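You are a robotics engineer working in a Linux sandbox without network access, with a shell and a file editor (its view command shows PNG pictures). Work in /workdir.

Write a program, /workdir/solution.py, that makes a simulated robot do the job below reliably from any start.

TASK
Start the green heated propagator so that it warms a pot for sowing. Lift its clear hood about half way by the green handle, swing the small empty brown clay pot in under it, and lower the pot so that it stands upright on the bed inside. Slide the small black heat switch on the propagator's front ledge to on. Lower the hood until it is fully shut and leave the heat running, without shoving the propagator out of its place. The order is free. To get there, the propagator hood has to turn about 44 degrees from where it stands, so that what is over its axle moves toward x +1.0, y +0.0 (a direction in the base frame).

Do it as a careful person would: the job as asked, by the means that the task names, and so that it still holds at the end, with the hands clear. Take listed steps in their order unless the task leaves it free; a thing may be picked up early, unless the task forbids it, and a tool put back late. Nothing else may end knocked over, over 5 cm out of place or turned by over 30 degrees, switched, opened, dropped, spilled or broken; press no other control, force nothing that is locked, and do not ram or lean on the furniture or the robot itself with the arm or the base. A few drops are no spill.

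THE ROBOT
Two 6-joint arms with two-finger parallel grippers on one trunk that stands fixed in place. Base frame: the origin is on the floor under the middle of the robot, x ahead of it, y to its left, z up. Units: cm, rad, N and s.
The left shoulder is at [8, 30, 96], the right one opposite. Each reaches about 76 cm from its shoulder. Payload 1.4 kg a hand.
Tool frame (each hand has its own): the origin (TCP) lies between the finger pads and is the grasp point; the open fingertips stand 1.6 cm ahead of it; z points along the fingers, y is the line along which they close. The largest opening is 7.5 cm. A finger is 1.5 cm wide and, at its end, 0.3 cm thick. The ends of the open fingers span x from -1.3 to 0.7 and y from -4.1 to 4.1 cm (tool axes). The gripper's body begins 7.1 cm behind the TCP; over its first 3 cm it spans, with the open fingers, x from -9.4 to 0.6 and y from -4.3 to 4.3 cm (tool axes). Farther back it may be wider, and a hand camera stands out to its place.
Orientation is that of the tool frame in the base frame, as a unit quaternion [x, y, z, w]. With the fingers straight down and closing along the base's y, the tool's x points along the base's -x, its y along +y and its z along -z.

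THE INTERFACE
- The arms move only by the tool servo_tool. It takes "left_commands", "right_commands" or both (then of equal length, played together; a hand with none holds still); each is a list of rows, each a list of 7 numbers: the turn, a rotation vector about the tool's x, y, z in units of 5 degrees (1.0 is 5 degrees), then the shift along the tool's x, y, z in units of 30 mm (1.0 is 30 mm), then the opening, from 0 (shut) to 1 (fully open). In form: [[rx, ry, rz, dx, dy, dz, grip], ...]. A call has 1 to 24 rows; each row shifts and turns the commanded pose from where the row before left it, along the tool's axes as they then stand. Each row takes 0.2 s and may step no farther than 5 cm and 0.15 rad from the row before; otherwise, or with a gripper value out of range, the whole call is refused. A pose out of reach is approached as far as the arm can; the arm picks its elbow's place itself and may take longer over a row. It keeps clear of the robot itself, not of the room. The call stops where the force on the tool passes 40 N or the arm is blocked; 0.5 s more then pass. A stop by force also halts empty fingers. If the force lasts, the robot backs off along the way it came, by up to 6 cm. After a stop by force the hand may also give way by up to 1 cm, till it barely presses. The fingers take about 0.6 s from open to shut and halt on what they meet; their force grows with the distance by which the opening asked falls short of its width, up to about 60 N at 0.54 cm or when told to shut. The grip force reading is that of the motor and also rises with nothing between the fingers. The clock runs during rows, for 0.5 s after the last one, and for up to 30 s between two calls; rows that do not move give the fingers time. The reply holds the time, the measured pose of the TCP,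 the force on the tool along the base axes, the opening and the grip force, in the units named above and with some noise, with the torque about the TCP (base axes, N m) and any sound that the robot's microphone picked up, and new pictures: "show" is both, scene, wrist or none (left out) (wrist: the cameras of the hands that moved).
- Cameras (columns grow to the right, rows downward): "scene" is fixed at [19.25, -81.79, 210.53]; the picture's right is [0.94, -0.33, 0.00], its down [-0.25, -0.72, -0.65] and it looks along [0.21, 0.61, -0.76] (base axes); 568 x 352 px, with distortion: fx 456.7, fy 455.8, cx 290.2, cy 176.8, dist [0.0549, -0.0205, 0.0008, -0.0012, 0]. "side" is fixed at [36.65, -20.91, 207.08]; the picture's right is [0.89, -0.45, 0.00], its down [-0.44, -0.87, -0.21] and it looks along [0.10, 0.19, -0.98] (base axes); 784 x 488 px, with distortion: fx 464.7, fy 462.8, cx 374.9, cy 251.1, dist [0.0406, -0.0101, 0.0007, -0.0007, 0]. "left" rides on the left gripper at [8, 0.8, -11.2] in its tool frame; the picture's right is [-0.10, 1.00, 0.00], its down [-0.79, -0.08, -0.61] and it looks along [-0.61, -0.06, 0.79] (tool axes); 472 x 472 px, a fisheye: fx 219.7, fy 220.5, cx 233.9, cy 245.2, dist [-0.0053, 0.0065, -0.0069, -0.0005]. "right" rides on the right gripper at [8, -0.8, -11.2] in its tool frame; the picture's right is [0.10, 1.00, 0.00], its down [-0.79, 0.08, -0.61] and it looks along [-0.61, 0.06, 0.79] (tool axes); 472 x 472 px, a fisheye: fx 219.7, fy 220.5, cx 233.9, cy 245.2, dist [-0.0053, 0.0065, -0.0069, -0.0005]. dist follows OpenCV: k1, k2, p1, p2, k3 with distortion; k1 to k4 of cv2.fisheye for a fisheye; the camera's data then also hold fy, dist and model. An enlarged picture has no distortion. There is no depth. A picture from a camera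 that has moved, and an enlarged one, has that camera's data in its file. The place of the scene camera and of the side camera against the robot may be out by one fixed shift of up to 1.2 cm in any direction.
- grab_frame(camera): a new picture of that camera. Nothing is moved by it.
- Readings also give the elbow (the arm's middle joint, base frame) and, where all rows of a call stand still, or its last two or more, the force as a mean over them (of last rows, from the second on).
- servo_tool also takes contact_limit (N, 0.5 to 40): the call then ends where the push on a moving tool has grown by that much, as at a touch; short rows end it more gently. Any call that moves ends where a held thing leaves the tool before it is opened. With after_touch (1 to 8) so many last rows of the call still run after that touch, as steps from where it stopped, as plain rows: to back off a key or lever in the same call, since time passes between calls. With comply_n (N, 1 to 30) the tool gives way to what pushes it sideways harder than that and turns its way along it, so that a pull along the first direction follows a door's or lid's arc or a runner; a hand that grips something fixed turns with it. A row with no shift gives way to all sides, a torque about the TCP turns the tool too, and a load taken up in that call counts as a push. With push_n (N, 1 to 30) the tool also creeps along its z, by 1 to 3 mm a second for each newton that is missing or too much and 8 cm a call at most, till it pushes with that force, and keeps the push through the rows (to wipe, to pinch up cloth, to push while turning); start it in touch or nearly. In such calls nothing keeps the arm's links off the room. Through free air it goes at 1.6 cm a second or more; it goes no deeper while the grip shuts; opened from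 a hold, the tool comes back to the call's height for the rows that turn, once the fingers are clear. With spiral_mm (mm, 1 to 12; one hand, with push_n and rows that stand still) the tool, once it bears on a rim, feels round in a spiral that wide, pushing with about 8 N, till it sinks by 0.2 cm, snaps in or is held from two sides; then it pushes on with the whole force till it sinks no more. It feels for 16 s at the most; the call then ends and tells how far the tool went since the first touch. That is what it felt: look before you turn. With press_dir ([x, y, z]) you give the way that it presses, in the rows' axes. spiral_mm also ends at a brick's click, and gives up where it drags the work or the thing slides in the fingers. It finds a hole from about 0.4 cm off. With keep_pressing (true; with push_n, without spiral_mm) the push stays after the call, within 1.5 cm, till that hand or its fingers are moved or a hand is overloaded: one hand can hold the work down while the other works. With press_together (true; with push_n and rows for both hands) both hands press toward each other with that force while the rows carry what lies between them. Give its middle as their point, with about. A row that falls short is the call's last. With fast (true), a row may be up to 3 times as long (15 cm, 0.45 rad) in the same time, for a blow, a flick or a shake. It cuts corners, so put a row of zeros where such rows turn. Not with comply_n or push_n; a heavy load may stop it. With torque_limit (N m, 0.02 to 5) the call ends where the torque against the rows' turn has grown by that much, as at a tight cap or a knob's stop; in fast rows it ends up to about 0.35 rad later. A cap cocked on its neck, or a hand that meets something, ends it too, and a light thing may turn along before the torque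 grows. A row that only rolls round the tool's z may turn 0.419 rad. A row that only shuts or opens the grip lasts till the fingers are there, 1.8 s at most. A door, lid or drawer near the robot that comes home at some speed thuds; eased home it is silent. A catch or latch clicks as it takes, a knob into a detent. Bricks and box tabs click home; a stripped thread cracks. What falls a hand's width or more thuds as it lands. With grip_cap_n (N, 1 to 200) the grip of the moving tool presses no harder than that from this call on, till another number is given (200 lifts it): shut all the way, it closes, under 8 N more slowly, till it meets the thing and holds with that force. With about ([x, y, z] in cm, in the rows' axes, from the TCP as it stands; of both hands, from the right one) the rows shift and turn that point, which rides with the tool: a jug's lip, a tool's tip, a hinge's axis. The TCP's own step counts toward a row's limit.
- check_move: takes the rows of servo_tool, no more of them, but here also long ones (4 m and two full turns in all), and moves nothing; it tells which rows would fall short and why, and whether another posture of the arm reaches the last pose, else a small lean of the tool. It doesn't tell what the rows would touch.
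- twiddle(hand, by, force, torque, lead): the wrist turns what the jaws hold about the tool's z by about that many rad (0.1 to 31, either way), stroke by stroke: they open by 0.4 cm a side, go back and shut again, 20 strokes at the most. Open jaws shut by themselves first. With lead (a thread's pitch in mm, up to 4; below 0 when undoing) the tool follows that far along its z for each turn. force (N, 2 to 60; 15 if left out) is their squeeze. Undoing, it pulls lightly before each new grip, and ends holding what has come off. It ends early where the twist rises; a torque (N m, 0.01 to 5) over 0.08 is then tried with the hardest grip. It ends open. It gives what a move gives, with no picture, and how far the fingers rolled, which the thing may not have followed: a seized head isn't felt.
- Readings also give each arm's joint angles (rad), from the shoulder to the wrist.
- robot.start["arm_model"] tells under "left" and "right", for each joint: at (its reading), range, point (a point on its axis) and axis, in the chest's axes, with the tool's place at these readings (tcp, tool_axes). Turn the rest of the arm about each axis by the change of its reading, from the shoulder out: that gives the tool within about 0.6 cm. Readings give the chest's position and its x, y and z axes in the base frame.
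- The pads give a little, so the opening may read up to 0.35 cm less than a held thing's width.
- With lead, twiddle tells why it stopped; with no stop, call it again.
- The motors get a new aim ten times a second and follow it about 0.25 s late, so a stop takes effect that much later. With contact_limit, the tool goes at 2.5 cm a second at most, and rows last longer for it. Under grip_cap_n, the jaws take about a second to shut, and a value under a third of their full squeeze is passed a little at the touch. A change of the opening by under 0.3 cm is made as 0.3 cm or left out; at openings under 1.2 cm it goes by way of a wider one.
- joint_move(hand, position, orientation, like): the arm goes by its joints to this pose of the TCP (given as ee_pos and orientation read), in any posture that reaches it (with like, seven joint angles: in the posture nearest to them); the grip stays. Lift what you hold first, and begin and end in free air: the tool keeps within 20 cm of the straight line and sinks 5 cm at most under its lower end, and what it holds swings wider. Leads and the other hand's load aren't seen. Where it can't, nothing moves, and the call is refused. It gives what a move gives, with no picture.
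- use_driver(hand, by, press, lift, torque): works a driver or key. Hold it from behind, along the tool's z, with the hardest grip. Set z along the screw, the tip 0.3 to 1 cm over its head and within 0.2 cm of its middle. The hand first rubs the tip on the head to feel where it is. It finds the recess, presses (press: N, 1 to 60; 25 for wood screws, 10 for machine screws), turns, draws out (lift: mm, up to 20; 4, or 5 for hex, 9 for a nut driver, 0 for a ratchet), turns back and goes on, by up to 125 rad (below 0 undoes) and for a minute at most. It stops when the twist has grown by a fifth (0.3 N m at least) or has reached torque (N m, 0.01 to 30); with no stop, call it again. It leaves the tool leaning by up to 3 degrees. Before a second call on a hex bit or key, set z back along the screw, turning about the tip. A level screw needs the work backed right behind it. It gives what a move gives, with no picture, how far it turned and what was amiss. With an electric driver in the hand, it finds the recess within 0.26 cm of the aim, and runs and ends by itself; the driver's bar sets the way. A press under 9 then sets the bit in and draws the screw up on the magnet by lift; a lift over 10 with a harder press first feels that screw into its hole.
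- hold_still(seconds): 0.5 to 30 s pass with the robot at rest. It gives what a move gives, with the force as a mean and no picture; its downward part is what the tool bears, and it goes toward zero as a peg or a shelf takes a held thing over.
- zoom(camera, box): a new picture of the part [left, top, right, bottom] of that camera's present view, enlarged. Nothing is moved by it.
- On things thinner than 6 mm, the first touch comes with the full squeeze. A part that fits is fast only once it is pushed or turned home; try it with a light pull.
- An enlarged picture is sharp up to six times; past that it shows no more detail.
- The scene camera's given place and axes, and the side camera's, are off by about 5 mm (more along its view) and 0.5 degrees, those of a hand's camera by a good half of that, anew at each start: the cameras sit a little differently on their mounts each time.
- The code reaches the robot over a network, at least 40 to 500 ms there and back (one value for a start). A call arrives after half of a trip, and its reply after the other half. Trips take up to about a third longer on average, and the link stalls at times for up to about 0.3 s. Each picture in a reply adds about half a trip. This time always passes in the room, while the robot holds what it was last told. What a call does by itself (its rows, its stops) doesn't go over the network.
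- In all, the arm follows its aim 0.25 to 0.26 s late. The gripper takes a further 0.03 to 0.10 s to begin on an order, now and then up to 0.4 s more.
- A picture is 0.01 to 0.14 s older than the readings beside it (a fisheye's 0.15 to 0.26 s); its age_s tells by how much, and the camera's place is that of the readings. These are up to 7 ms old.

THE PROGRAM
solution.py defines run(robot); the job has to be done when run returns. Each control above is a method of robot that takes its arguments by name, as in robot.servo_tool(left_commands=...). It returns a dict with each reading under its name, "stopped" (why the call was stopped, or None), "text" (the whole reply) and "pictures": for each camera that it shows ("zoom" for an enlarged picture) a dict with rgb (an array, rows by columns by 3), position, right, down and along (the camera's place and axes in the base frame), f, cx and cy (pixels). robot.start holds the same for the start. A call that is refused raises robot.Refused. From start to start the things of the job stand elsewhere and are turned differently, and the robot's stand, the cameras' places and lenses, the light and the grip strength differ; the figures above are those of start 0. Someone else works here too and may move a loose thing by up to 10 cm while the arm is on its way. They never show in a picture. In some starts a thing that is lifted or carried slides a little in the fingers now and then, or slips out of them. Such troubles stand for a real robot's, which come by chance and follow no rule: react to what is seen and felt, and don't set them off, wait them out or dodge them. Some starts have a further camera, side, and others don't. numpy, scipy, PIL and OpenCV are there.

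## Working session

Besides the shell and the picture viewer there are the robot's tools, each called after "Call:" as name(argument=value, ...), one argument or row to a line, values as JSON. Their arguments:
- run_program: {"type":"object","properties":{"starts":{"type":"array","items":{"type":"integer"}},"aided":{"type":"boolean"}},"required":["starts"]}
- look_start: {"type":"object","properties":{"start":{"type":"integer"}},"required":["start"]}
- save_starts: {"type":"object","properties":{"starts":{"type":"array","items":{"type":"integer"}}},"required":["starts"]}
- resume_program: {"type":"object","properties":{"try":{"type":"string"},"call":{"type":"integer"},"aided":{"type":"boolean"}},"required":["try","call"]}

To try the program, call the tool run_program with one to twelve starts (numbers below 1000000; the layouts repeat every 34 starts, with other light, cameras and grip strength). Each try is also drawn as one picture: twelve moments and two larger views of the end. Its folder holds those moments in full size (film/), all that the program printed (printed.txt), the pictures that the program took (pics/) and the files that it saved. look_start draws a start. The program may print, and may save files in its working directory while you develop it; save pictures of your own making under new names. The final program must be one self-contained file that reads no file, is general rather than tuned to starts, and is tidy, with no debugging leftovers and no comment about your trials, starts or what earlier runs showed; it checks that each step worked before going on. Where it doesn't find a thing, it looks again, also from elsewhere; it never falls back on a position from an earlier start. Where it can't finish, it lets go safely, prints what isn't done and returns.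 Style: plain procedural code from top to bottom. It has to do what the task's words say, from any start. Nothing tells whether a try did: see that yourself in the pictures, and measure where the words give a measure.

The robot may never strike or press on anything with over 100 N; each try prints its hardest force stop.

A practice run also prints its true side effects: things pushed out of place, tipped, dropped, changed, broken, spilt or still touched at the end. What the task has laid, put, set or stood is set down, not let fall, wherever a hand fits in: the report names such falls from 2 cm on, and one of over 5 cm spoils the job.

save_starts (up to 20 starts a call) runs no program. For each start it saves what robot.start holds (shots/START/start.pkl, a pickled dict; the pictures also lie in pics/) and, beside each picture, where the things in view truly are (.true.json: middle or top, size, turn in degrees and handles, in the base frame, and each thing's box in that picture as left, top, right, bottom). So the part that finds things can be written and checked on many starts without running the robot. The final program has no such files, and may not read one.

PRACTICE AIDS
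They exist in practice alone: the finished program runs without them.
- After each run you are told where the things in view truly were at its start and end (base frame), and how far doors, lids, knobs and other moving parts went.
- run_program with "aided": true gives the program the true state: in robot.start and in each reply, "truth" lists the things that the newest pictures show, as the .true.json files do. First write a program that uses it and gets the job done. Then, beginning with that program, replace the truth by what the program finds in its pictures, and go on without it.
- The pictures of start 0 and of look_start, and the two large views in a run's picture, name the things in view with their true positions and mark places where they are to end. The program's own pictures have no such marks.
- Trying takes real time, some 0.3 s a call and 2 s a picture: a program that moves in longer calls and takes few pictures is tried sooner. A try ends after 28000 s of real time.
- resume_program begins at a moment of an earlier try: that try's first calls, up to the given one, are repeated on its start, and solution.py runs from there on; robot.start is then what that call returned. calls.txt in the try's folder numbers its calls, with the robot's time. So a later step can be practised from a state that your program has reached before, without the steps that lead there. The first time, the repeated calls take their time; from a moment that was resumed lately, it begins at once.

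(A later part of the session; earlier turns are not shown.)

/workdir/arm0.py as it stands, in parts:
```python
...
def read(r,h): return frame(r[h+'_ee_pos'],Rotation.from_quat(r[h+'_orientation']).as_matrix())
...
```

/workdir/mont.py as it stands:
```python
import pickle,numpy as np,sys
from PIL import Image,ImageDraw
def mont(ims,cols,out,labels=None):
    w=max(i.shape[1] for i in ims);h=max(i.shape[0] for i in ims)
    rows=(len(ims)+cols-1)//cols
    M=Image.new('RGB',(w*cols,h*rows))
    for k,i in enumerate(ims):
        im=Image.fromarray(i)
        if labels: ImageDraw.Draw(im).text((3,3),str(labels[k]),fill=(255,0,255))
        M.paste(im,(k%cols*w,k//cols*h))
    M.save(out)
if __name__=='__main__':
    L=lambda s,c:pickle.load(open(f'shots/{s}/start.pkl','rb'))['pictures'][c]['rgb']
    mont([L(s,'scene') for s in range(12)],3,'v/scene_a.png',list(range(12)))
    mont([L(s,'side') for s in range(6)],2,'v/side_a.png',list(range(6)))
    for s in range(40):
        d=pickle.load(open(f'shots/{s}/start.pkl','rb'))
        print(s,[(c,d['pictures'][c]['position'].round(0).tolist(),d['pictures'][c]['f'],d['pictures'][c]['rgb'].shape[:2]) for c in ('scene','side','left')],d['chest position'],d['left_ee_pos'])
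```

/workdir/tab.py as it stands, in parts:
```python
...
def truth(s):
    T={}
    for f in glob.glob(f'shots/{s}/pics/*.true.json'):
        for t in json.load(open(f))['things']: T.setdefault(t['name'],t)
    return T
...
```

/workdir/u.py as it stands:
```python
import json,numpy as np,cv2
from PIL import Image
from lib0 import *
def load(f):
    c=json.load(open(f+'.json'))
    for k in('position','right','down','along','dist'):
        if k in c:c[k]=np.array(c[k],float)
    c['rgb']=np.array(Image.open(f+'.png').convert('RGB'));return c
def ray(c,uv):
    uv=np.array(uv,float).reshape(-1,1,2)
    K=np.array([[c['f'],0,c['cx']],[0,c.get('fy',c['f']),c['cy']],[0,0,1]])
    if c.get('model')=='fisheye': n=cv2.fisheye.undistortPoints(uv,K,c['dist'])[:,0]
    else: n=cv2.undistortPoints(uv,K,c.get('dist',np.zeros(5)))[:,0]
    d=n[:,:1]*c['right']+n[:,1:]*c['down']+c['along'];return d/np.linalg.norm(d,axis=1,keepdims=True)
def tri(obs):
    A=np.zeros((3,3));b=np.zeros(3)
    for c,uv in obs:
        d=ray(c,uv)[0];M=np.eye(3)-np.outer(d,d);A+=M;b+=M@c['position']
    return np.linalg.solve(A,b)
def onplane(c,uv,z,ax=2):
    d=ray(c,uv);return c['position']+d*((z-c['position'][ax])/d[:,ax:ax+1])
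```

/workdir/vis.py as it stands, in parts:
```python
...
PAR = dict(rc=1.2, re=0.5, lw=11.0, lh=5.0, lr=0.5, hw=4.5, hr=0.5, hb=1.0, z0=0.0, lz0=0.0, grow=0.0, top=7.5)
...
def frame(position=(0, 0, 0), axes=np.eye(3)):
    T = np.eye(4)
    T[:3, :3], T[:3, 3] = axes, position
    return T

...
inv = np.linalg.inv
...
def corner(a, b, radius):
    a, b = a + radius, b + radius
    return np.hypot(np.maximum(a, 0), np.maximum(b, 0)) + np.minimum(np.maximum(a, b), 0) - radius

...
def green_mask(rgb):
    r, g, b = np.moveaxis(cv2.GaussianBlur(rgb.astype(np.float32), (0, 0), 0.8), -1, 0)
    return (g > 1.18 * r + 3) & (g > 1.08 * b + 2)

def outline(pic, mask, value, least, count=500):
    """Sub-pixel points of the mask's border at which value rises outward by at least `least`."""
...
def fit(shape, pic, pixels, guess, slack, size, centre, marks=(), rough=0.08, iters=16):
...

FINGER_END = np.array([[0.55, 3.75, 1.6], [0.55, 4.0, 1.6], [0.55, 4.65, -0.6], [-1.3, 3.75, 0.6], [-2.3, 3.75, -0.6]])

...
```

View /workdir/v/a.png

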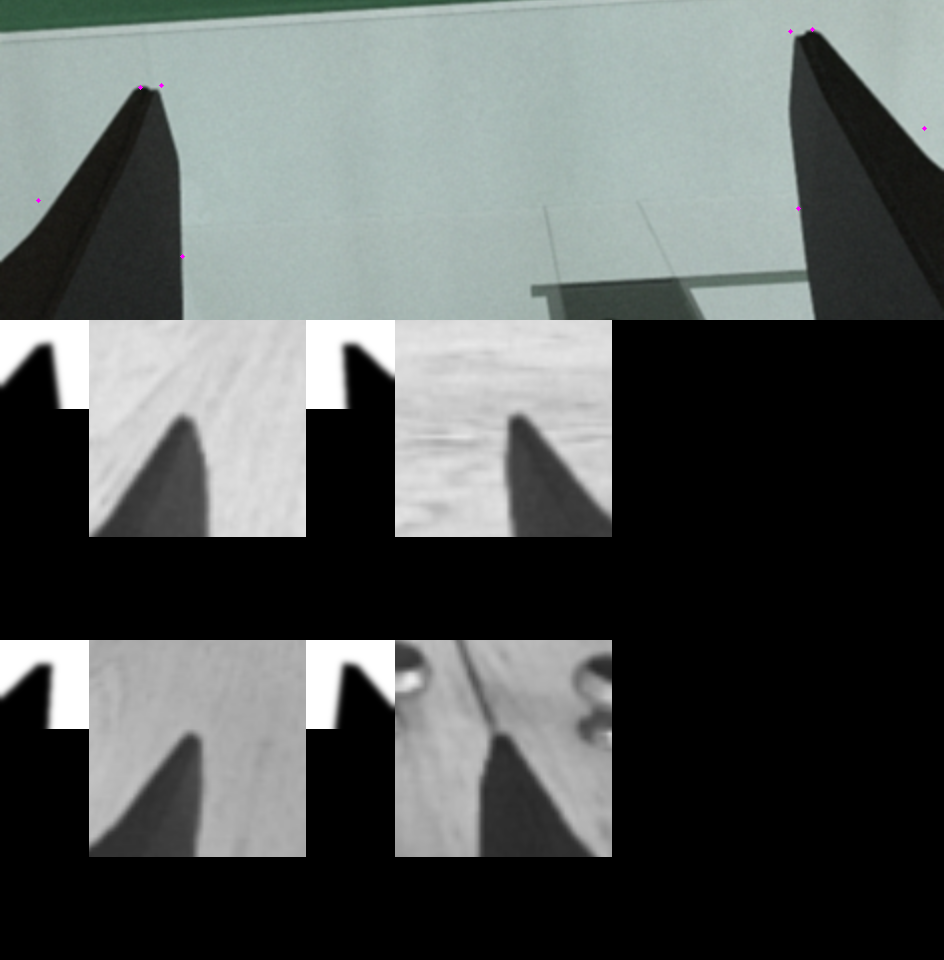

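```bash
cd /workdir && python3 - <<'E'
s=open('vis.py').read()
s=s.replace("FINGER_END = np.array([[0.55, 3.75, 1.6], [0.55, 4.0, 1.6], [0.55, 4.65, -0.6], [-1.3, 3.75, 0.6], [-2.3, 3.75, -0.6]])","FINGER_END = np.array([[0.5, 3.82, 1.6], [0.5, 4.0, 1.6], [0.5, 4.55, -0.6], [-0.4, 3.75, 1.3], [-2.3, 3.75, -0.6]])")
s=s.replace("return (g > 1.18 * r + 3) & (g > 1.08 * b + 2)","return (g > 1.08 * r + 4) & (g > 1.03 * b + 3) & (r < 0.62 * np.percentile(r, 85))")
s+='''
PP=dict(top=3.75,foot=3.0,re=0.2)
def pot_shape(p):
    x, y, z = np.moveaxis(p, -1, 0)
    return corner(np.hypot(x, y) - PP['foot'] - (PP['top'] - PP['foot']) * z / 7, abs(z - 3.5) - 3.5, PP['re'])

def redness(rgb):
    r, g, b = np.moveaxis(cv2.GaussianBlur(rgb.astype(np.float32), (0, 0), 0.8), -1, 0)
    return (r - g > 0.33 * r + 4) & (r - g > 1.3 * (g - b))
'''
open('vis.py','w').write(s)
E
python3 t5.py | grep -v pics
cat > t6.py <<'E'
import glob,vis
from u import load
from vis import *
from mont import mont
fs=[f[:-4] for f in sorted(glob.glob('runs/006*/pics/*left.png')) if '000_' not in f]
D=[]
for f in fs:
    c=load(f);yc={'10':33,'8':18,'5':23,'15':28,'23':28,'28':23}[f.split('/')[1][9:]]
    px=outline(c,green_mask(c['rgb']),c['rgb'][...,0],30)
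    T,miss=fit(shut_shape,c,px,frame([56,yc,87]),np.array([3,3,3,.1,.1,.1]),30,np.array([13,0,4.]))
    D.append([c,px[abs(miss)<.02],T,yc,f])
def cost():
    s=0;n=0
    for d in D:
        T,miss=fit(shut_shape,d[0],d[1],d[2],np.array([3,3,3,.1,.1,.1]),30,np.array([13,0,4.]),rough=.005,iters=1)
        s+=np.log1p((miss/.003)**2).sum();n+=len(miss)
    return s/n
best=cost();print(best)
for st in(.2,.1,.05):
  for k in ('rc','re','lw','lh','lr','hw','hr','hb','z0','lz0'):
    for sg in(1,-1):
      ok=False
      while True:
        PAR[k]+=sg*st;c=cost()
        if c<best-1e-4:best=c;ok=True
        else:PAR[k]-=sg*st;break
      if ok:break
  print(best,{k:round(v,2) for k,v in PAR.items()},flush=True)
fs=[f[:-4] for f in sorted(glob.glob('runs/006*/pics/*right.png')) if '000_' not in f]
import json
D=[]
for f in fs:
    c=load(f);p=[t for t in json.load(open(f.split('/pics')[0]+'/truth.json')) if t['name']=='clay pot'][0]['centre']
    px=outline(c,redness(c['rgb']),c['rgb'][...,1],25)
    G=frame([p[0],p[1],87])
    T,miss=fit(pot_shape,c,px,G,np.array([3,3,3,.1,.1,.1]),8,np.array([0,0,3.5]))
    D.append([c,px[abs(miss)<.02],T])
def cost():
    s=0;n=0
    for d in D:
        T,miss=fit(pot_shape,d[0],d[1],d[2],np.array([3,3,3,.1,.1,.1]),8,np.array([0,0,3.5]),rough=.005,iters=3)
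        s+=np.log1p((miss/.003)**2).sum();n+=len(miss)
    return s/n
best=cost();print(best)
for st in(.1,.05,.025):
  for k in list(PP)*2:
    for sg in(1,-1):
      while True:
        PP[k]+=sg*st;c=cost()
        if c<best-1e-4:best=c
        else:PP[k]-=sg*st;break
  print(best,{k:round(v,2) for k,v in PP.items()})
E
time python3 t6.py
```

```text
left [0.91 0.95 0.96 0.96 0.97 0.97 0.97 0.97] 0.9847506582736969
[ 0.03 -0.01  0.06  0.98] [0.29 0.18 0.29 0.01] [0.61 0.41 0.79 0.99]
right [0.7  0.77 0.82 0.82 0.85 0.85 0.85 0.86] 0.9103675186634064
[-0.01 -0.03 -0.1   0.94] [0.18 0.24 0.23 0.03] [0.42 0.42 0.51 0.99]
0.31800398672001723
0.3057707785493226 {'rc': 1.0, 're': 0.3, 'lw': 11.0, 'lh': 5.0, 'lr': 0.5, 'hw': 4.5, 'hr': 0.5, 'hb': 0.8, 'z0': 0.0, 'lz0': 0.0, 'grow': 0.0, 'top': 7.5}
0.28928300391970196 {'rc': 0.9, 're': 0.4, 'lw': 11.1, 'lh': 5.0, 'lr': 0.6, 'hw': 4.5, 'hr': 0.5, 'hb': 0.9, 'z0': 0.0, 'lz0': 0.0, 'grow': 0.0, 'top': 7.5}
0.2802900409151903 {'rc': 1.0, 're': 0.4, 'lw': 11.1, 'lh': 5.0, 'lr': 0.65, 'hw': 4.55, 'hr': 0.45, 'hb': 0.9, 'z0': 0.05, 'lz0': 0.05, 'grow': 0.0, 'top': 7.5}
0.1720883762711798
0.07218464101194673 {'top': 3.75, 'foot': 3.0, 're': -0.2}
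0.07218464101194673 {'top': 3.75, 'foot': 3.0, 're': -0.2}
0.07218464101194673 {'top': 3.75, 'foot': 3.0, 're': -0.2}
real	0m21.641s
user	0m21.695s
sys	0m0.132s
```

```bash
cd /workdir && mkdir -p src && cat > src/1_head.py <<'E'
"""Switch the propagator on, lift its hood, stand the clay pot on its bed and shut the hood.

The arms' readings are a centimetre and some degrees off, so every target is measured with the
camera of the hand that is to reach it: a shape model is fitted to the thing's outline, which
gives the thing's frame in that hand's own readings. Lengths are in cm; frames are 4x4 matrices.
"""
import cv2
import numpy as np
from numpy.linalg import inv, norm
from scipy import ndimage
from scipy.spatial.transform import Rotation

# The propagator's frame: on the bench under the middle of the tray's front wall, x to the rear.
TRAY_DEPTH, TRAY_HALF_WIDTH, TRAY_HEIGHT, TRAY_WALL, BED_HEIGHT = 30.0, 21.0, 7.5, 1.2, 2.8
LEDGE_DEPTH, LEDGE_HALF_WIDTH, LEDGE_HEIGHT = 4.0, 11.05, 5.0
HINGE = np.array([30.4, 0.0, 7.6])
HANDLE = np.array([-3.2, 0.0, 14.0])
LAMP = np.array([-2.0, -1.0, 5.1])
SWITCH = np.array([-2.0, -5.5, 5.9])
SWITCH_HALF_WIDTH, SWITCH_TRAVEL = 0.8, 1.4

# The pot's frame: in the middle of its foot, z toward its mouth.
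POT_FOOT, POT_RIM, POT_HEIGHT = 3.0, 3.75, 7.0

# Corners of the end of the fully open +y finger, in the tool frame; the first two are its tip.
FINGER_END = np.array([[0.5, 3.82, 1.6], [0.5, 4.0, 1.6], [0.5, 4.55, -0.6],
                       [-0.4, 3.75, 1.3], [-2.3, 3.75, -0.6]])
FULL_OPENING = 7.5
UP = np.array([0.0, 0.0, 1.0])


# ---------------------------------------------------------------- geometry

def unit(vectors):
    return vectors / norm(vectors, axis=-1, keepdims=True)


def frame(position=(0, 0, 0), axes=np.eye(3)):
    result = np.eye(4)
    result[:3, :3], result[:3, 3] = axes, position
    return result


def apply(pose, points):
    return np.asarray(points, float) @ pose[:3, :3].T + pose[:3, 3]


def turn(vector):
    return Rotation.from_rotvec(vector).as_matrix()


def rotvec(axes):
    return Rotation.from_matrix(axes).as_rotvec()


def euler(order, *degrees):
    return Rotation.from_euler(order, degrees, degrees=True).as_matrix().reshape(3, 3)


def tool_axes(heading, dip, roll=0.0, lean=0.0):
    """Fingers along a heading and `dip` degrees below level, the camera under them."""
    return euler("ZX", heading, lean) @ euler("YZ", 90 + dip, roll)


def tilt(pose):
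    return np.degrees(np.arccos(np.clip(pose[2, 2], -1, 1)))


def hood_turn(degrees):
    """What opening the hood does to its points, in the propagator's frame."""
    return frame(HINGE, euler("y", degrees)) @ frame(-HINGE)


E
cat > src/2_vision.py <<'E'
# ---------------------------------------------------------------- shapes (signed distances)

def rounded(a, b, radius):
    """The overlap of two shapes, with the edge between them rounded."""
    a, b = a + radius, b + radius
    return np.hypot(np.maximum(a, 0), np.maximum(b, 0)) + np.minimum(np.maximum(a, b), 0) - radius


def base_distance(points):
    x, y, z = np.moveaxis(points, -1, 0)
    tray = rounded(np.maximum(-x, x - TRAY_DEPTH), abs(y) - TRAY_HALF_WIDTH, 1.0)
    ledge = rounded(abs(x) - LEDGE_DEPTH, abs(y) - LEDGE_HALF_WIDTH, 0.6)
    return np.minimum(rounded(tray, np.maximum(-z, z - TRAY_HEIGHT), 0.4),
                      rounded(ledge, np.maximum(-z, z - LEDGE_HEIGHT), 0.6))


def handle_distance(points):
    x, y, z = np.moveaxis(points - HANDLE, -1, 0)
    return np.maximum(np.hypot(rounded(-x, abs(y) - 4.5, 0.9), z) - 0.48, x + HANDLE[0])


def pot_distance(points):
    x, y, z = np.moveaxis(points, -1, 0)
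    wall = np.hypot(x, y) - POT_FOOT - (POT_RIM - POT_FOOT) * z / POT_HEIGHT
    return np.maximum(wall, np.maximum(-z, z - POT_HEIGHT))


BASE = {"distance": base_distance, "middle": np.array([13.0, 0.0, 4.0]), "radius": 28.0}
BAR = {"distance": handle_distance, "middle": HANDLE, "radius": 7.0}
POT = {"distance": pot_distance, "middle": UP * POT_HEIGHT / 2, "radius": 6.0}


# ---------------------------------------------------------------- pictures

def camera_frame(pic):
    return frame(pic["position"], np.column_stack([pic["right"], pic["down"], pic["along"]]))


def lens(pic):
    matrix = np.array([[pic["f"], 0, pic["cx"]], [0, pic.get("fy", pic["f"]), pic["cy"]], [0, 0, 1.0]])
    model = cv2.fisheye if pic.get("model") == "fisheye" else cv2
    return model, matrix, np.array(pic.get("dist", np.zeros(5)), float)


def project(pic, points):
    model, matrix, dist = lens(pic)
    local = apply(inv(camera_frame(pic)), np.atleast_2d(points))
    local[:, 2] = np.maximum(local[:, 2], 1e-3)
    return model.projectPoints(local[:, None], np.zeros(3), np.zeros(3), matrix, dist)[0][:, 0]


def rays(pic, pixels):
    model, matrix, dist = lens(pic)
    flat = model.undistortPoints(np.array(pixels, float).reshape(-1, 1, 2), matrix, dist)[:, 0]
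    return unit(np.column_stack([flat, np.ones(len(flat))]) @ camera_frame(pic)[:3, :3].T)


def sample(image, pixels):
    return ndimage.map_coordinates(np.float32(image), [pixels[..., 1], pixels[..., 0]], order=1)


def channels(pic):
    return np.moveaxis(cv2.GaussianBlur(np.float32(pic["rgb"]), (0, 0), 0.7), -1, 0)


def green(pic):
    """The propagator's colour: a mask, and a picture that rises from it to its background."""
    r, g, b = channels(pic)
    return (g > 1.08 * r + 4) & (g > 1.03 * b + 3) & (r < 0.62 * np.percentile(r, 85)), r


def clay(pic):
    """The pot's colour: a mask, and a picture that rises from it to its background."""
    r, g, b = channels(pic)
    return (r - g > 0.36 * r + 4) & (r - g > 1.5 * (g - b)), g - 0.4 * r


def blobs(mask, least):
    """The mask's connected parts, the largest first."""
    labels, _ = ndimage.label(ndimage.binary_opening(mask))
    sizes = np.bincount(labels.ravel())[1:]
    return [labels == k + 1 for k in np.argsort(-sizes) if sizes[k] >= least]


def outline(mask, rising):
    """Sub-pixel points of the mask's border, where there is a clear step to the background."""
    mask = ndimage.binary_fill_holes(ndimage.binary_opening(mask))
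    v, u = np.nonzero(mask & ~ndimage.binary_erosion(mask, border_value=1))
    dv, du = np.gradient(cv2.GaussianBlur(np.float32(mask), (0, 0), 1.5))
    outward = -unit(np.column_stack([du[v, u], dv[v, u]]) + 1e-9)
    lines = np.column_stack([u, v])[:, None] + np.arange(-3, 4.01, 0.25)[:, None] * outward[:, None]
    profile = sample(rising, lines)
    slope = np.gradient(profile, axis=1)
    weight = np.maximum(slope - 0.5 * slope.max(axis=1, keepdims=True), 1e-9)
    points = (lines * weight[..., None]).sum(axis=1) / weight.sum(axis=1)[:, None]
    points = points[profile[:, -3:].mean(axis=1) - profile[:, 2:8].mean(axis=1) > 30]
    return points[::len(points) // 450 + 1]


def graze(shape, pose, pic, pixels):
    """For each pixel's ray: the angle by which it misses the shape (below 0 inside), the local
    point where it does so, its range there and its local direction."""
    eye, way = apply(inv(pose), pic["position"]), rays(pic, pixels) @ pose[:3, :3]
    reach = way @ (shape["middle"] - eye)
    for span, count in ((shape["radius"], 61), (shape["radius"] / 30, 13)):
        steps = np.maximum(reach[:, None] + np.linspace(-span, span, count), 2.0)
        misses = shape["distance"](eye + steps[..., None] * way[:, None]) / steps
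        reach = steps[np.arange(len(way)), misses.argmin(axis=1)]
    return misses.min(axis=1), eye + reach[:, None] * way, reach, way


def fit(shape, pic, pixels, guess, shift=3.0, twist=0.1):
    """Move the shape from a guess, good to about `shift` cm and `twist` rad, onto an outline."""
    slack = np.repeat([shift, twist], 3)
    pose = guess
    for scale in np.r_[np.geomspace(0.08, 0.004, 16), 0.004, 0.004]:
        miss, points, reach, way = graze(shape, pose, pic, pixels)
        normal = np.column_stack([shape["distance"](points + step) - shape["distance"](points - step)
                                  for step in 0.05 * np.eye(3)])
        normal = unit(normal - way * (normal * way).sum(axis=1, keepdims=True) + 1e-9)
        weight = 1 / (1 + (miss / scale) ** 2) / (3 * scale)
        slopes = np.column_stack([normal, np.cross(points, normal)]) * (weight / reach)[:, None]
        back = inv(pose) @ guess
        wanted = np.r_[miss * weight, np.r_[back[:3, 3], rotvec(back[:3, :3])] / slack]
        change = np.linalg.lstsq(np.vstack([slopes, np.diag(1 / slack)]), wanted, rcond=None)[0]
        pose = pose @ frame(change[:3], turn(change[3:]))
    return pose


def agreement(shape, pose, pic, pixels, mask):
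    """From 0 to 1: how well the nearby outline lies on the shape, and the colour fills it."""
    miss = abs(graze(shape, pose, pic, pixels)[0])
    on_outline = (miss < 0.006).sum() / ((miss < 0.1).sum() + 8)
    brightest = pic["rgb"].max(axis=2)
    v, u = np.nonzero((mask | (brightest > 0.45 * np.percentile(brightest, 85)))[::6, ::6])
    grid = 6 * np.column_stack([u, v])
    u, v = grid[graze(shape, pose, pic, grid)[0] < 0].T
    return on_outline * mask[v, u].sum() / (len(u) + 1)


def see_propagator(pic, guess, shift=3.0, twist=0.1):
    """The propagator's frame near a guess, and how well it agrees with the picture."""
    mask, rising = green(pic)
    hidden = ndimage.binary_dilation(clay(pic)[0], iterations=3)
    pixels = outline(mask, rising)
    pixels = pixels[sample(hidden, pixels) < 0.5]
    if len(pixels) < 40:
        return guess, 0.0
    pose = fit(BASE, pic, pixels, guess, shift, twist)
    return pose, agreement(BASE, pose, pic, pixels, mask | hidden) * (tilt(pose) < 12)


def search_propagator(pic):
    """The best frame for the propagator anywhere in the picture, and its agreement."""
    best, best_score = None, 0.0
    for blob in blobs(green(pic)[0], 800)[:2]:
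        way = rays(pic, ndimage.center_of_mass(blob)[::-1])[0]
        for heading in (0, -25, 25):
            for distance in (42, 32, 55):
                guess = frame(pic["position"] + distance * way, euler("z", heading)) @ frame([-6, 0, -5])
                pose, score = see_propagator(pic, guess, 15.0, 0.3)
                if score > best_score:
                    best, best_score = pose, score
                if best_score > 0.7:
                    return best, best_score
    return best, best_score


def see_hood(pic, propagator, around):
    """The hood's angle near `around` degrees that puts the handle on its outline, or None."""
    pixels = outline(*green(pic))
    if len(pixels):
        pixels = pixels[graze(BASE, propagator, pic, pixels)[0] > 0.01]
    if len(pixels) < 15:
        return None
    angles = around + np.arange(-5, 5.01, 0.2)
    hits = [np.exp(-(graze(BAR, propagator @ hood_turn(angle), pic, pixels)[0] / 0.008) ** 2).sum()
            for angle in angles]
    return angles[np.argmax(hits)] if max(hits) > 12 else None


def see_pot(pic, guess, shift=3.0, twist=0.1, blob=None):
    """The pot's frame near a guess, and how well it agrees with the picture."""
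    mask, rising = clay(pic)
    pixels = outline(mask if blob is None else blob, rising)
    if len(pixels) < 25:
        return guess, 0.0
    pose = fit(POT, pic, pixels, guess, shift, twist)
    return pose, agreement(POT, pose, pic, pixels, mask)


def search_pot(pic, bench):
    """The best frame for a pot that stands on the bench, and its agreement."""
    best, best_score = None, 0.0
    for blob in blobs(clay(pic)[0], 200)[:4]:
        way = rays(pic, ndimage.center_of_mass(blob)[::-1])[0]
        middle = pic["position"] + way * pic["f"] * np.sqrt(55.0 / blob.sum())
        pose, score = see_pot(pic, frame(middle - POT["middle"]), 5.0, 0.1, blob)
        if score > best_score and tilt(pose) < 15 and abs(pose[2, 3] - bench) < 7:
            best, best_score = pose, score
    return best, best_score


def see_switch(pic, propagator):
    """How far the black knob has slid toward on (None if unseen), and whether the lamp is lit."""
    r, g, _ = channels(pic)
    slides = np.arange(-2.0, 3.5, 0.05)
    track = project(pic, apply(propagator, SWITCH - slides[:, None] * [0, 1, 0]))
    greenness = sample((g - r) / (g + r + 10), track)
    black = slides[greenness < 0.5 * np.percentile(greenness, 75)]
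    lamp, beside = project(pic, apply(propagator, [LAMP, LAMP + [0, 2.5, 0]]))
    glow = ndimage.maximum_filter(np.minimum(r, g), size=int(norm(lamp - beside) / 2) | 1)
    lit = sample(glow, lamp[None])[0] > sample(g, beside[None])[0] + 60
    return (np.median(black) if 20 < len(black) < 60 else None), lit


def see_fingertip(pic, tool, side):
    """The pixel of a fully open finger's tip, and how well its end matches there."""
    corners = project(pic, apply(tool, FINGER_END * [1, side, 1]))
    tip = corners[:2].mean(axis=0)
    middle, scale, half, reach = tip + [0, 5], 4, 11, 18
    pattern = np.full((2 * half * scale + 1,) * 2, 255, np.uint8)
    cv2.fillConvexPoly(pattern, cv2.convexHull(np.int32(np.round((corners - middle + half) * scale))), 0)
    pattern = np.float32(cv2.GaussianBlur(pattern, (0, 0), 0.8 * scale))
    steps = np.arange(-(half + reach) * scale, (half + reach) * scale + 1) / scale
    patch = sample(pic["rgb"].max(axis=2), np.dstack(np.meshgrid(steps, steps)) + middle)
    _, score, _, at = cv2.minMaxLoc(cv2.matchTemplate(patch, pattern, cv2.TM_CCOEFF_NORMED))
    return tip + np.array(at) / scale - reach, score


def see_mount(pic, tool):
    """How far a hand's camera sits from its given place (tool axes), told by the fingertips."""
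    matrix, vector, scores = np.zeros((3, 3)), np.zeros(3), []
    for side in (-1, 1):
        pixel, score = see_fingertip(pic, tool, side)
        way = rays(pic, pixel)[0]
        across = np.eye(3) - np.outer(way, way)
        matrix += across
        vector += across @ (apply(tool, FINGER_END[:2].mean(axis=0) * [1, side, 1]) - pic["position"])
        scores.append(score)
    return np.linalg.solve(matrix, vector) @ tool[:3, :3], min(scores)


E
cat src/1_head.py src/2_vision.py > vv.py
cat > t7.py <<'E'
import glob,json,time
from u import load
from vv import *
for d in sorted(glob.glob('runs/006*')):
    T={t['name']:t for t in json.load(open(d+'/truth.json'))};P0=np.array(T['heated propagator']['centre'])-[13,0,3.7];p0=np.array(T['clay pot']['centre'])-[0,0,3.5]
    t=time.time();P,s=search_propagator(load(d+'/pics/003_left'));out=[f'{d[9:]} {time.time()-t:.1f}s {(P[:3,3]-P0).round(1)} {s:.2f}']
    for n in('006','007','011'):
        c=load(d+f'/pics/{n}_left');P,s=see_propagator(c,P);h=see_hood(c,P,0);sw=see_switch(c,P);out.append(f'{(P[:3,3]-P0).round(1)} {s:.2f} h={h if h is None else round(h,1)} sw={sw[0] if sw[0] is None else round(sw[0],2)},{sw[1]}')
    print(*out,sep=' | ');out=[]
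    for n in('004','012','013'):
        c=load(d+f'/pics/{n}_right');Q,s=search_pot(c,87);out.append(f'{(Q[:3,3]-p0).round(1)} {np.degrees(Q[:2,2]).round(1)} {s:.2f}')
    c=load(d+f'/pics/004_right');P,s=see_propagator(c,P);out.append(f'{(P[:3,3]-P0).round(1)} {np.degrees(P[:2,2]).round(1)} {s:.2f}')
    print('    ',*out,sep=' | ')
E
python3 t7.py
```

```text
start10 0.1s [0.9 1.  0.2] 0.91 | [ 0.8  0.7 -0.2] 0.75 h=0.0 sw=0.2,False | [0.7 0.2 0.3] 0.93 h=0.2 sw=0.0,False | [ 0.7 -0.  -0.1] 0.60 h=0.0 sw=None,False
     | [0.9 0.7 0.9] [-1.6 -1.1] 0.91 | [ 0.6 -0.1  0.5] [-2.8 -0.5] 0.94 | [ 0.3 -0.4  0.3] [-2.3 -0.6] 0.95 | [-0.8  1.8  2.1] [-1.5 -1. ] 0.64
start15 0.1s [1.4 0.1 2.5] 0.91 | [ 0.8 -0.3  1.7] 0.78 h=0.0 sw=0.23,False | [-0.7 -1.   1.6] 0.73 h=0.2 sw=0.0,False | [-0.4 -0.5  1.9] 0.55 h=0.0 sw=None,False
     | [ 0.4 -0.1  1. ] [-0.4 -0.7] 0.87 | [ 0.8 -0.3  0.4] [-2.2 -0.6] 0.93 | [ 0.5 -0.   0.2] [-1.6 -0.8] 0.96 | [0.8 0.3 1.7] [-0.6 -0.7] 0.67
start23 0.1s [-1.4  0.4 -2.2] 0.90 | [-0.5  0.1 -2.1] 0.76 h=None sw=-0.15,False | [ 0.2 -0.1 -2.4] 0.71 h=0.2 sw=0.05,False | [ 0.9  0.  -2.5] 0.60 h=0.0 sw=0.5,False
     | [ 1.3 -0.9  1.7] [-1.  -0.7] 0.91 | [0.8 1.  0.7] [-2.1 -2.5] 0.94 | [0.5 0.9 0.6] [-1.8 -2.5] 0.97 | [ 3.9 -0.3  2.4] [-1.3 -0.6] 0.52
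start28 0.1s [ 0.1  1.1 -0.2] 0.91 | [ 0.8 -0.1 -0.3] 0.72 h=0.2 sw=0.0,False | [ 0.1 -0.5 -0.7] 0.85 h=0.2 sw=-0.07,False | [-0.1 -0.6  0. ] 0.63 h=-0.8 sw=None,FalseTraceback (most recent call last):
  File "/workdir/t7.py", line 11, in <module>
    c=load(d+f'/pics/{n}_right');Q,s=search_pot(c,87);out.append(f'{(Q[:3,3]-p0).round(1)} {np.degrees(Q[:2,2]).round(1)} {s:.2f}')
  File "/workdir/u.py", line 5, in load
    c=json.load(open(f+'.json'))
                ~~~~^^^^^^^^^^^
FileNotFoundError: [Errno 2] No such file or directory: 'runs/006_start28/pics/012_right.json'
```

```bash
cd /workdir && ls && cat src/1_head.py && cat src/2_vision.py
```

```text
arm0.py
lib0.py
m.py
mont.py
nom.pkl
pics
runs
shots
solution.py
src
start0
t1.py
t2.py
t3.py
t4.py
t5.py
t6.py
t7.py
tab.py
u.py
v
vis.py
vv.py
"""Switch the propagator on, lift its hood, stand the clay pot on its bed and shut the hood.

The arms' readings are a centimetre and some degrees off, so every target is measured with the
camera of the hand that is to reach it: a shape model is fitted to the thing's outline, which
gives the thing's frame in that hand's own readings. Lengths are in cm; frames are 4x4 matrices.
"""
import cv2
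import numpy as np
from numpy.linalg import inv, norm
from scipy import ndimage
from scipy.spatial.transform import Rotation

# The propagator's frame: on the bench under the middle of the tray's front wall, x to the rear.
TRAY_DEPTH, TRAY_HALF_WIDTH, TRAY_HEIGHT, TRAY_WALL, BED_HEIGHT = 30.0, 21.0, 7.5, 1.2, 2.8
LEDGE_DEPTH, LEDGE_HALF_WIDTH, LEDGE_HEIGHT = 4.0, 11.05, 5.0
HINGE = np.array([30.4, 0.0, 7.6])
HANDLE = np.array([-3.2, 0.0, 14.0])
LAMP = np.array([-2.0, -1.0, 5.1])
SWITCH = np.array([-2.0, -5.5, 5.9])
SWITCH_HALF_WIDTH, SWITCH_TRAVEL = 0.8, 1.4

# The pot's frame: in the middle of its foot, z toward its mouth.
POT_FOOT, POT_RIM, POT_HEIGHT = 3.0, 3.75, 7.0

# Corners of the end of the fully open +y finger, in the tool frame; the first two are its tip.
FINGER_END = np.array([[0.5, 3.82, 1.6], [0.5, 4.0, 1.6], [0.5, 4.55, -0.6],
                       [-0.4, 3.75, 1.3], [-2.3, 3.75, -0.6]])
FULL_OPENING = 7.5
UP = np.array([0.0, 0.0, 1.0])


# ---------------------------------------------------------------- geometry

def unit(vectors):
    return vectors / norm(vectors, axis=-1, keepdims=True)


def frame(position=(0, 0, 0), axes=np.eye(3)):
    result = np.eye(4)
    result[:3, :3], result[:3, 3] = axes, position
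    return result


def apply(pose, points):
    return np.asarray(points, float) @ pose[:3, :3].T + pose[:3, 3]


def turn(vector):
    return Rotation.from_rotvec(vector).as_matrix()


def rotvec(axes):
    return Rotation.from_matrix(axes).as_rotvec()


def euler(order, *degrees):
    return Rotation.from_euler(order, degrees, degrees=True).as_matrix().reshape(3, 3)


def tool_axes(heading, dip, roll=0.0, lean=0.0):
    """Fingers along a heading and `dip` degrees below level, the camera under them."""
    return euler("ZX", heading, lean) @ euler("YZ", 90 + dip, roll)


def tilt(pose):
    return np.degrees(np.arccos(np.clip(pose[2, 2], -1, 1)))


def hood_turn(degrees):
    """What opening the hood does to its points, in the propagator's frame."""
    return frame(HINGE, euler("y", degrees)) @ frame(-HINGE)


# ---------------------------------------------------------------- shapes (signed distances)

def rounded(a, b, radius):
    """The overlap of two shapes, with the edge between them rounded."""
    a, b = a + radius, b + radius
    return np.hypot(np.maximum(a, 0), np.maximum(b, 0)) + np.minimum(np.maximum(a, b), 0) - radius


def base_distance(points):
    x, y, z = np.moveaxis(points, -1, 0)
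    tray = rounded(np.maximum(-x, x - TRAY_DEPTH), abs(y) - TRAY_HALF_WIDTH, 1.0)
    ledge = rounded(abs(x) - LEDGE_DEPTH, abs(y) - LEDGE_HALF_WIDTH, 0.6)
    return np.minimum(rounded(tray, np.maximum(-z, z - TRAY_HEIGHT), 0.4),
                      rounded(ledge, np.maximum(-z, z - LEDGE_HEIGHT), 0.6))


def handle_distance(points):
    x, y, z = np.moveaxis(points - HANDLE, -1, 0)
    return np.maximum(np.hypot(rounded(-x, abs(y) - 4.5, 0.9), z) - 0.48, x + HANDLE[0])


def pot_distance(points):
    x, y, z = np.moveaxis(points, -1, 0)
    wall = np.hypot(x, y) - POT_FOOT - (POT_RIM - POT_FOOT) * z / POT_HEIGHT
    return np.maximum(wall, np.maximum(-z, z - POT_HEIGHT))


BASE = {"distance": base_distance, "middle": np.array([13.0, 0.0, 4.0]), "radius": 28.0}
BAR = {"distance": handle_distance, "middle": HANDLE, "radius": 7.0}
POT = {"distance": pot_distance, "middle": UP * POT_HEIGHT / 2, "radius": 6.0}


# ---------------------------------------------------------------- pictures

def camera_frame(pic):
    return frame(pic["position"], np.column_stack([pic["right"], pic["down"], pic["along"]]))


def lens(pic):
    matrix = np.array([[pic["f"], 0, pic["cx"]], [0, pic.get("fy", pic["f"]), pic["cy"]], [0, 0, 1.0]])
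    model = cv2.fisheye if pic.get("model") == "fisheye" else cv2
    return model, matrix, np.array(pic.get("dist", np.zeros(5)), float)


def project(pic, points):
    model, matrix, dist = lens(pic)
    local = apply(inv(camera_frame(pic)), np.atleast_2d(points))
    local[:, 2] = np.maximum(local[:, 2], 1e-3)
    return model.projectPoints(local[:, None], np.zeros(3), np.zeros(3), matrix, dist)[0][:, 0]


def rays(pic, pixels):
    model, matrix, dist = lens(pic)
    flat = model.undistortPoints(np.array(pixels, float).reshape(-1, 1, 2), matrix, dist)[:, 0]
    return unit(np.column_stack([flat, np.ones(len(flat))]) @ camera_frame(pic)[:3, :3].T)


def sample(image, pixels):
    return ndimage.map_coordinates(np.float32(image), [pixels[..., 1], pixels[..., 0]], order=1)


def channels(pic):
    return np.moveaxis(cv2.GaussianBlur(np.float32(pic["rgb"]), (0, 0), 0.7), -1, 0)


def green(pic):
    """The propagator's colour: a mask, and a picture that rises from it to its background."""
    r, g, b = channels(pic)
    return (g > 1.08 * r + 4) & (g > 1.03 * b + 3) & (r < 0.62 * np.percentile(r, 85)), r


def clay(pic):
    """The pot's colour: a mask, and a picture that rises from it to its background."""
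    r, g, b = channels(pic)
    return (r - g > 0.36 * r + 4) & (r - g > 1.5 * (g - b)), g - 0.4 * r


def blobs(mask, least):
    """The mask's connected parts, the largest first."""
    labels, _ = ndimage.label(ndimage.binary_opening(mask))
    sizes = np.bincount(labels.ravel())[1:]
    return [labels == k + 1 for k in np.argsort(-sizes) if sizes[k] >= least]


def outline(mask, rising):
    """Sub-pixel points of the mask's border, where there is a clear step to the background."""
    mask = ndimage.binary_fill_holes(ndimage.binary_opening(mask))
    v, u = np.nonzero(mask & ~ndimage.binary_erosion(mask, border_value=1))
    dv, du = np.gradient(cv2.GaussianBlur(np.float32(mask), (0, 0), 1.5))
    outward = -unit(np.column_stack([du[v, u], dv[v, u]]) + 1e-9)
    lines = np.column_stack([u, v])[:, None] + np.arange(-3, 4.01, 0.25)[:, None] * outward[:, None]
    profile = sample(rising, lines)
    slope = np.gradient(profile, axis=1)
    weight = np.maximum(slope - 0.5 * slope.max(axis=1, keepdims=True), 1e-9)
    points = (lines * weight[..., None]).sum(axis=1) / weight.sum(axis=1)[:, None]
    points = points[profile[:, -3:].mean(axis=1) - profile[:, 2:8].mean(axis=1) > 30]
    return points[::len(points) // 450 + 1]


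def graze(shape, pose, pic, pixels):
    """For each pixel's ray: the angle by which it misses the shape (below 0 inside), the local
    point where it does so, its range there and its local direction."""
    eye, way = apply(inv(pose), pic["position"]), rays(pic, pixels) @ pose[:3, :3]
    reach = way @ (shape["middle"] - eye)
    for span, count in ((shape["radius"], 61), (shape["radius"] / 30, 13)):
        steps = np.maximum(reach[:, None] + np.linspace(-span, span, count), 2.0)
        misses = shape["distance"](eye + steps[..., None] * way[:, None]) / steps
        reach = steps[np.arange(len(way)), misses.argmin(axis=1)]
    return misses.min(axis=1), eye + reach[:, None] * way, reach, way


def fit(shape, pic, pixels, guess, shift=3.0, twist=0.1):
    """Move the shape from a guess, good to about `shift` cm and `twist` rad, onto an outline."""
    slack = np.repeat([shift, twist], 3)
    pose = guess
    for scale in np.r_[np.geomspace(0.08, 0.004, 16), 0.004, 0.004]:
        miss, points, reach, way = graze(shape, pose, pic, pixels)
        normal = np.column_stack([shape["distance"](points + step) - shape["distance"](points - step)
                                  for step in 0.05 * np.eye(3)])
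        normal = unit(normal - way * (normal * way).sum(axis=1, keepdims=True) + 1e-9)
        weight = 1 / (1 + (miss / scale) ** 2) / (3 * scale)
        slopes = np.column_stack([normal, np.cross(points, normal)]) * (weight / reach)[:, None]
        back = inv(pose) @ guess
        wanted = np.r_[miss * weight, np.r_[back[:3, 3], rotvec(back[:3, :3])] / slack]
        change = np.linalg.lstsq(np.vstack([slopes, np.diag(1 / slack)]), wanted, rcond=None)[0]
        pose = pose @ frame(change[:3], turn(change[3:]))
    return pose


def agreement(shape, pose, pic, pixels, mask):
    """From 0 to 1: how well the nearby outline lies on the shape, and the colour fills it."""
    miss = abs(graze(shape, pose, pic, pixels)[0])
    on_outline = (miss < 0.006).sum() / ((miss < 0.1).sum() + 8)
    brightest = pic["rgb"].max(axis=2)
    v, u = np.nonzero((mask | (brightest > 0.45 * np.percentile(brightest, 85)))[::6, ::6])
    grid = 6 * np.column_stack([u, v])
    u, v = grid[graze(shape, pose, pic, grid)[0] < 0].T
    return on_outline * mask[v, u].sum() / (len(u) + 1)


def see_propagator(pic, guess, shift=3.0, twist=0.1):
    """The propagator's frame near a guess, and how well it agrees with the picture."""
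    mask, rising = green(pic)
    hidden = ndimage.binary_dilation(clay(pic)[0], iterations=3)
    pixels = outline(mask, rising)
    pixels = pixels[sample(hidden, pixels) < 0.5]
    if len(pixels) < 40:
        return guess, 0.0
    pose = fit(BASE, pic, pixels, guess, shift, twist)
    return pose, agreement(BASE, pose, pic, pixels, mask | hidden) * (tilt(pose) < 12)


def search_propagator(pic):
    """The best frame for the propagator anywhere in the picture, and its agreement."""
    best, best_score = None, 0.0
    for blob in blobs(green(pic)[0], 800)[:2]:
        way = rays(pic, ndimage.center_of_mass(blob)[::-1])[0]
        for heading in (0, -25, 25):
            for distance in (42, 32, 55):
                guess = frame(pic["position"] + distance * way, euler("z", heading)) @ frame([-6, 0, -5])
                pose, score = see_propagator(pic, guess, 15.0, 0.3)
                if score > best_score:
                    best, best_score = pose, score
                if best_score > 0.7:
                    return best, best_score
    return best, best_score


def see_hood(pic, propagator, around):
    """The hood's angle near `around` degrees that puts the handle on its outline, or None."""
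    pixels = outline(*green(pic))
    if len(pixels):
        pixels = pixels[graze(BASE, propagator, pic, pixels)[0] > 0.01]
    if len(pixels) < 15:
        return None
    angles = around + np.arange(-5, 5.01, 0.2)
    hits = [np.exp(-(graze(BAR, propagator @ hood_turn(angle), pic, pixels)[0] / 0.008) ** 2).sum()
            for angle in angles]
    return angles[np.argmax(hits)] if max(hits) > 12 else None


def see_pot(pic, guess, shift=3.0, twist=0.1, blob=None):
    """The pot's frame near a guess, and how well it agrees with the picture."""
    mask, rising = clay(pic)
    pixels = outline(mask if blob is None else blob, rising)
    if len(pixels) < 25:
        return guess, 0.0
    pose = fit(POT, pic, pixels, guess, shift, twist)
    return pose, agreement(POT, pose, pic, pixels, mask)


def search_pot(pic, bench):
    """The best frame for a pot that stands on the bench, and its agreement."""
    best, best_score = None, 0.0
    for blob in blobs(clay(pic)[0], 200)[:4]:
        way = rays(pic, ndimage.center_of_mass(blob)[::-1])[0]
        middle = pic["position"] + way * pic["f"] * np.sqrt(55.0 / blob.sum())
        pose, score = see_pot(pic, frame(middle - POT["middle"]), 5.0, 0.1, blob)
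        if score > best_score and tilt(pose) < 15 and abs(pose[2, 3] - bench) < 7:
            best, best_score = pose, score
    return best, best_score


def see_switch(pic, propagator):
    """How far the black knob has slid toward on (None if unseen), and whether the lamp is lit."""
    r, g, _ = channels(pic)
    slides = np.arange(-2.0, 3.5, 0.05)
    track = project(pic, apply(propagator, SWITCH - slides[:, None] * [0, 1, 0]))
    greenness = sample((g - r) / (g + r + 10), track)
    black = slides[greenness < 0.5 * np.percentile(greenness, 75)]
    lamp, beside = project(pic, apply(propagator, [LAMP, LAMP + [0, 2.5, 0]]))
    glow = ndimage.maximum_filter(np.minimum(r, g), size=int(norm(lamp - beside) / 2) | 1)
    lit = sample(glow, lamp[None])[0] > sample(g, beside[None])[0] + 60
    return (np.median(black) if 20 < len(black) < 60 else None), lit


def see_fingertip(pic, tool, side):
    """The pixel of a fully open finger's tip, and how well its end matches there."""
    corners = project(pic, apply(tool, FINGER_END * [1, side, 1]))
    tip = corners[:2].mean(axis=0)
    middle, scale, half, reach = tip + [0, 5], 4, 11, 18
    pattern = np.full((2 * half * scale + 1,) * 2, 255, np.uint8)
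    cv2.fillConvexPoly(pattern, cv2.convexHull(np.int32(np.round((corners - middle + half) * scale))), 0)
    pattern = np.float32(cv2.GaussianBlur(pattern, (0, 0), 0.8 * scale))
    steps = np.arange(-(half + reach) * scale, (half + reach) * scale + 1) / scale
    patch = sample(pic["rgb"].max(axis=2), np.dstack(np.meshgrid(steps, steps)) + middle)
    _, score, _, at = cv2.minMaxLoc(cv2.matchTemplate(patch, pattern, cv2.TM_CCOEFF_NORMED))
    return tip + np.array(at) / scale - reach, score


def see_mount(pic, tool):
    """How far a hand's camera sits from its given place (tool axes), told by the fingertips."""
    matrix, vector, scores = np.zeros((3, 3)), np.zeros(3), []
    for side in (-1, 1):
        pixel, score = see_fingertip(pic, tool, side)
        way = rays(pic, pixel)[0]
        across = np.eye(3) - np.outer(way, way)
        matrix += across
        vector += across @ (apply(tool, FINGER_END[:2].mean(axis=0) * [1, side, 1]) - pic["position"])
        scores.append(score)
    return np.linalg.solve(matrix, vector) @ tool[:3, :3], min(scores)
```

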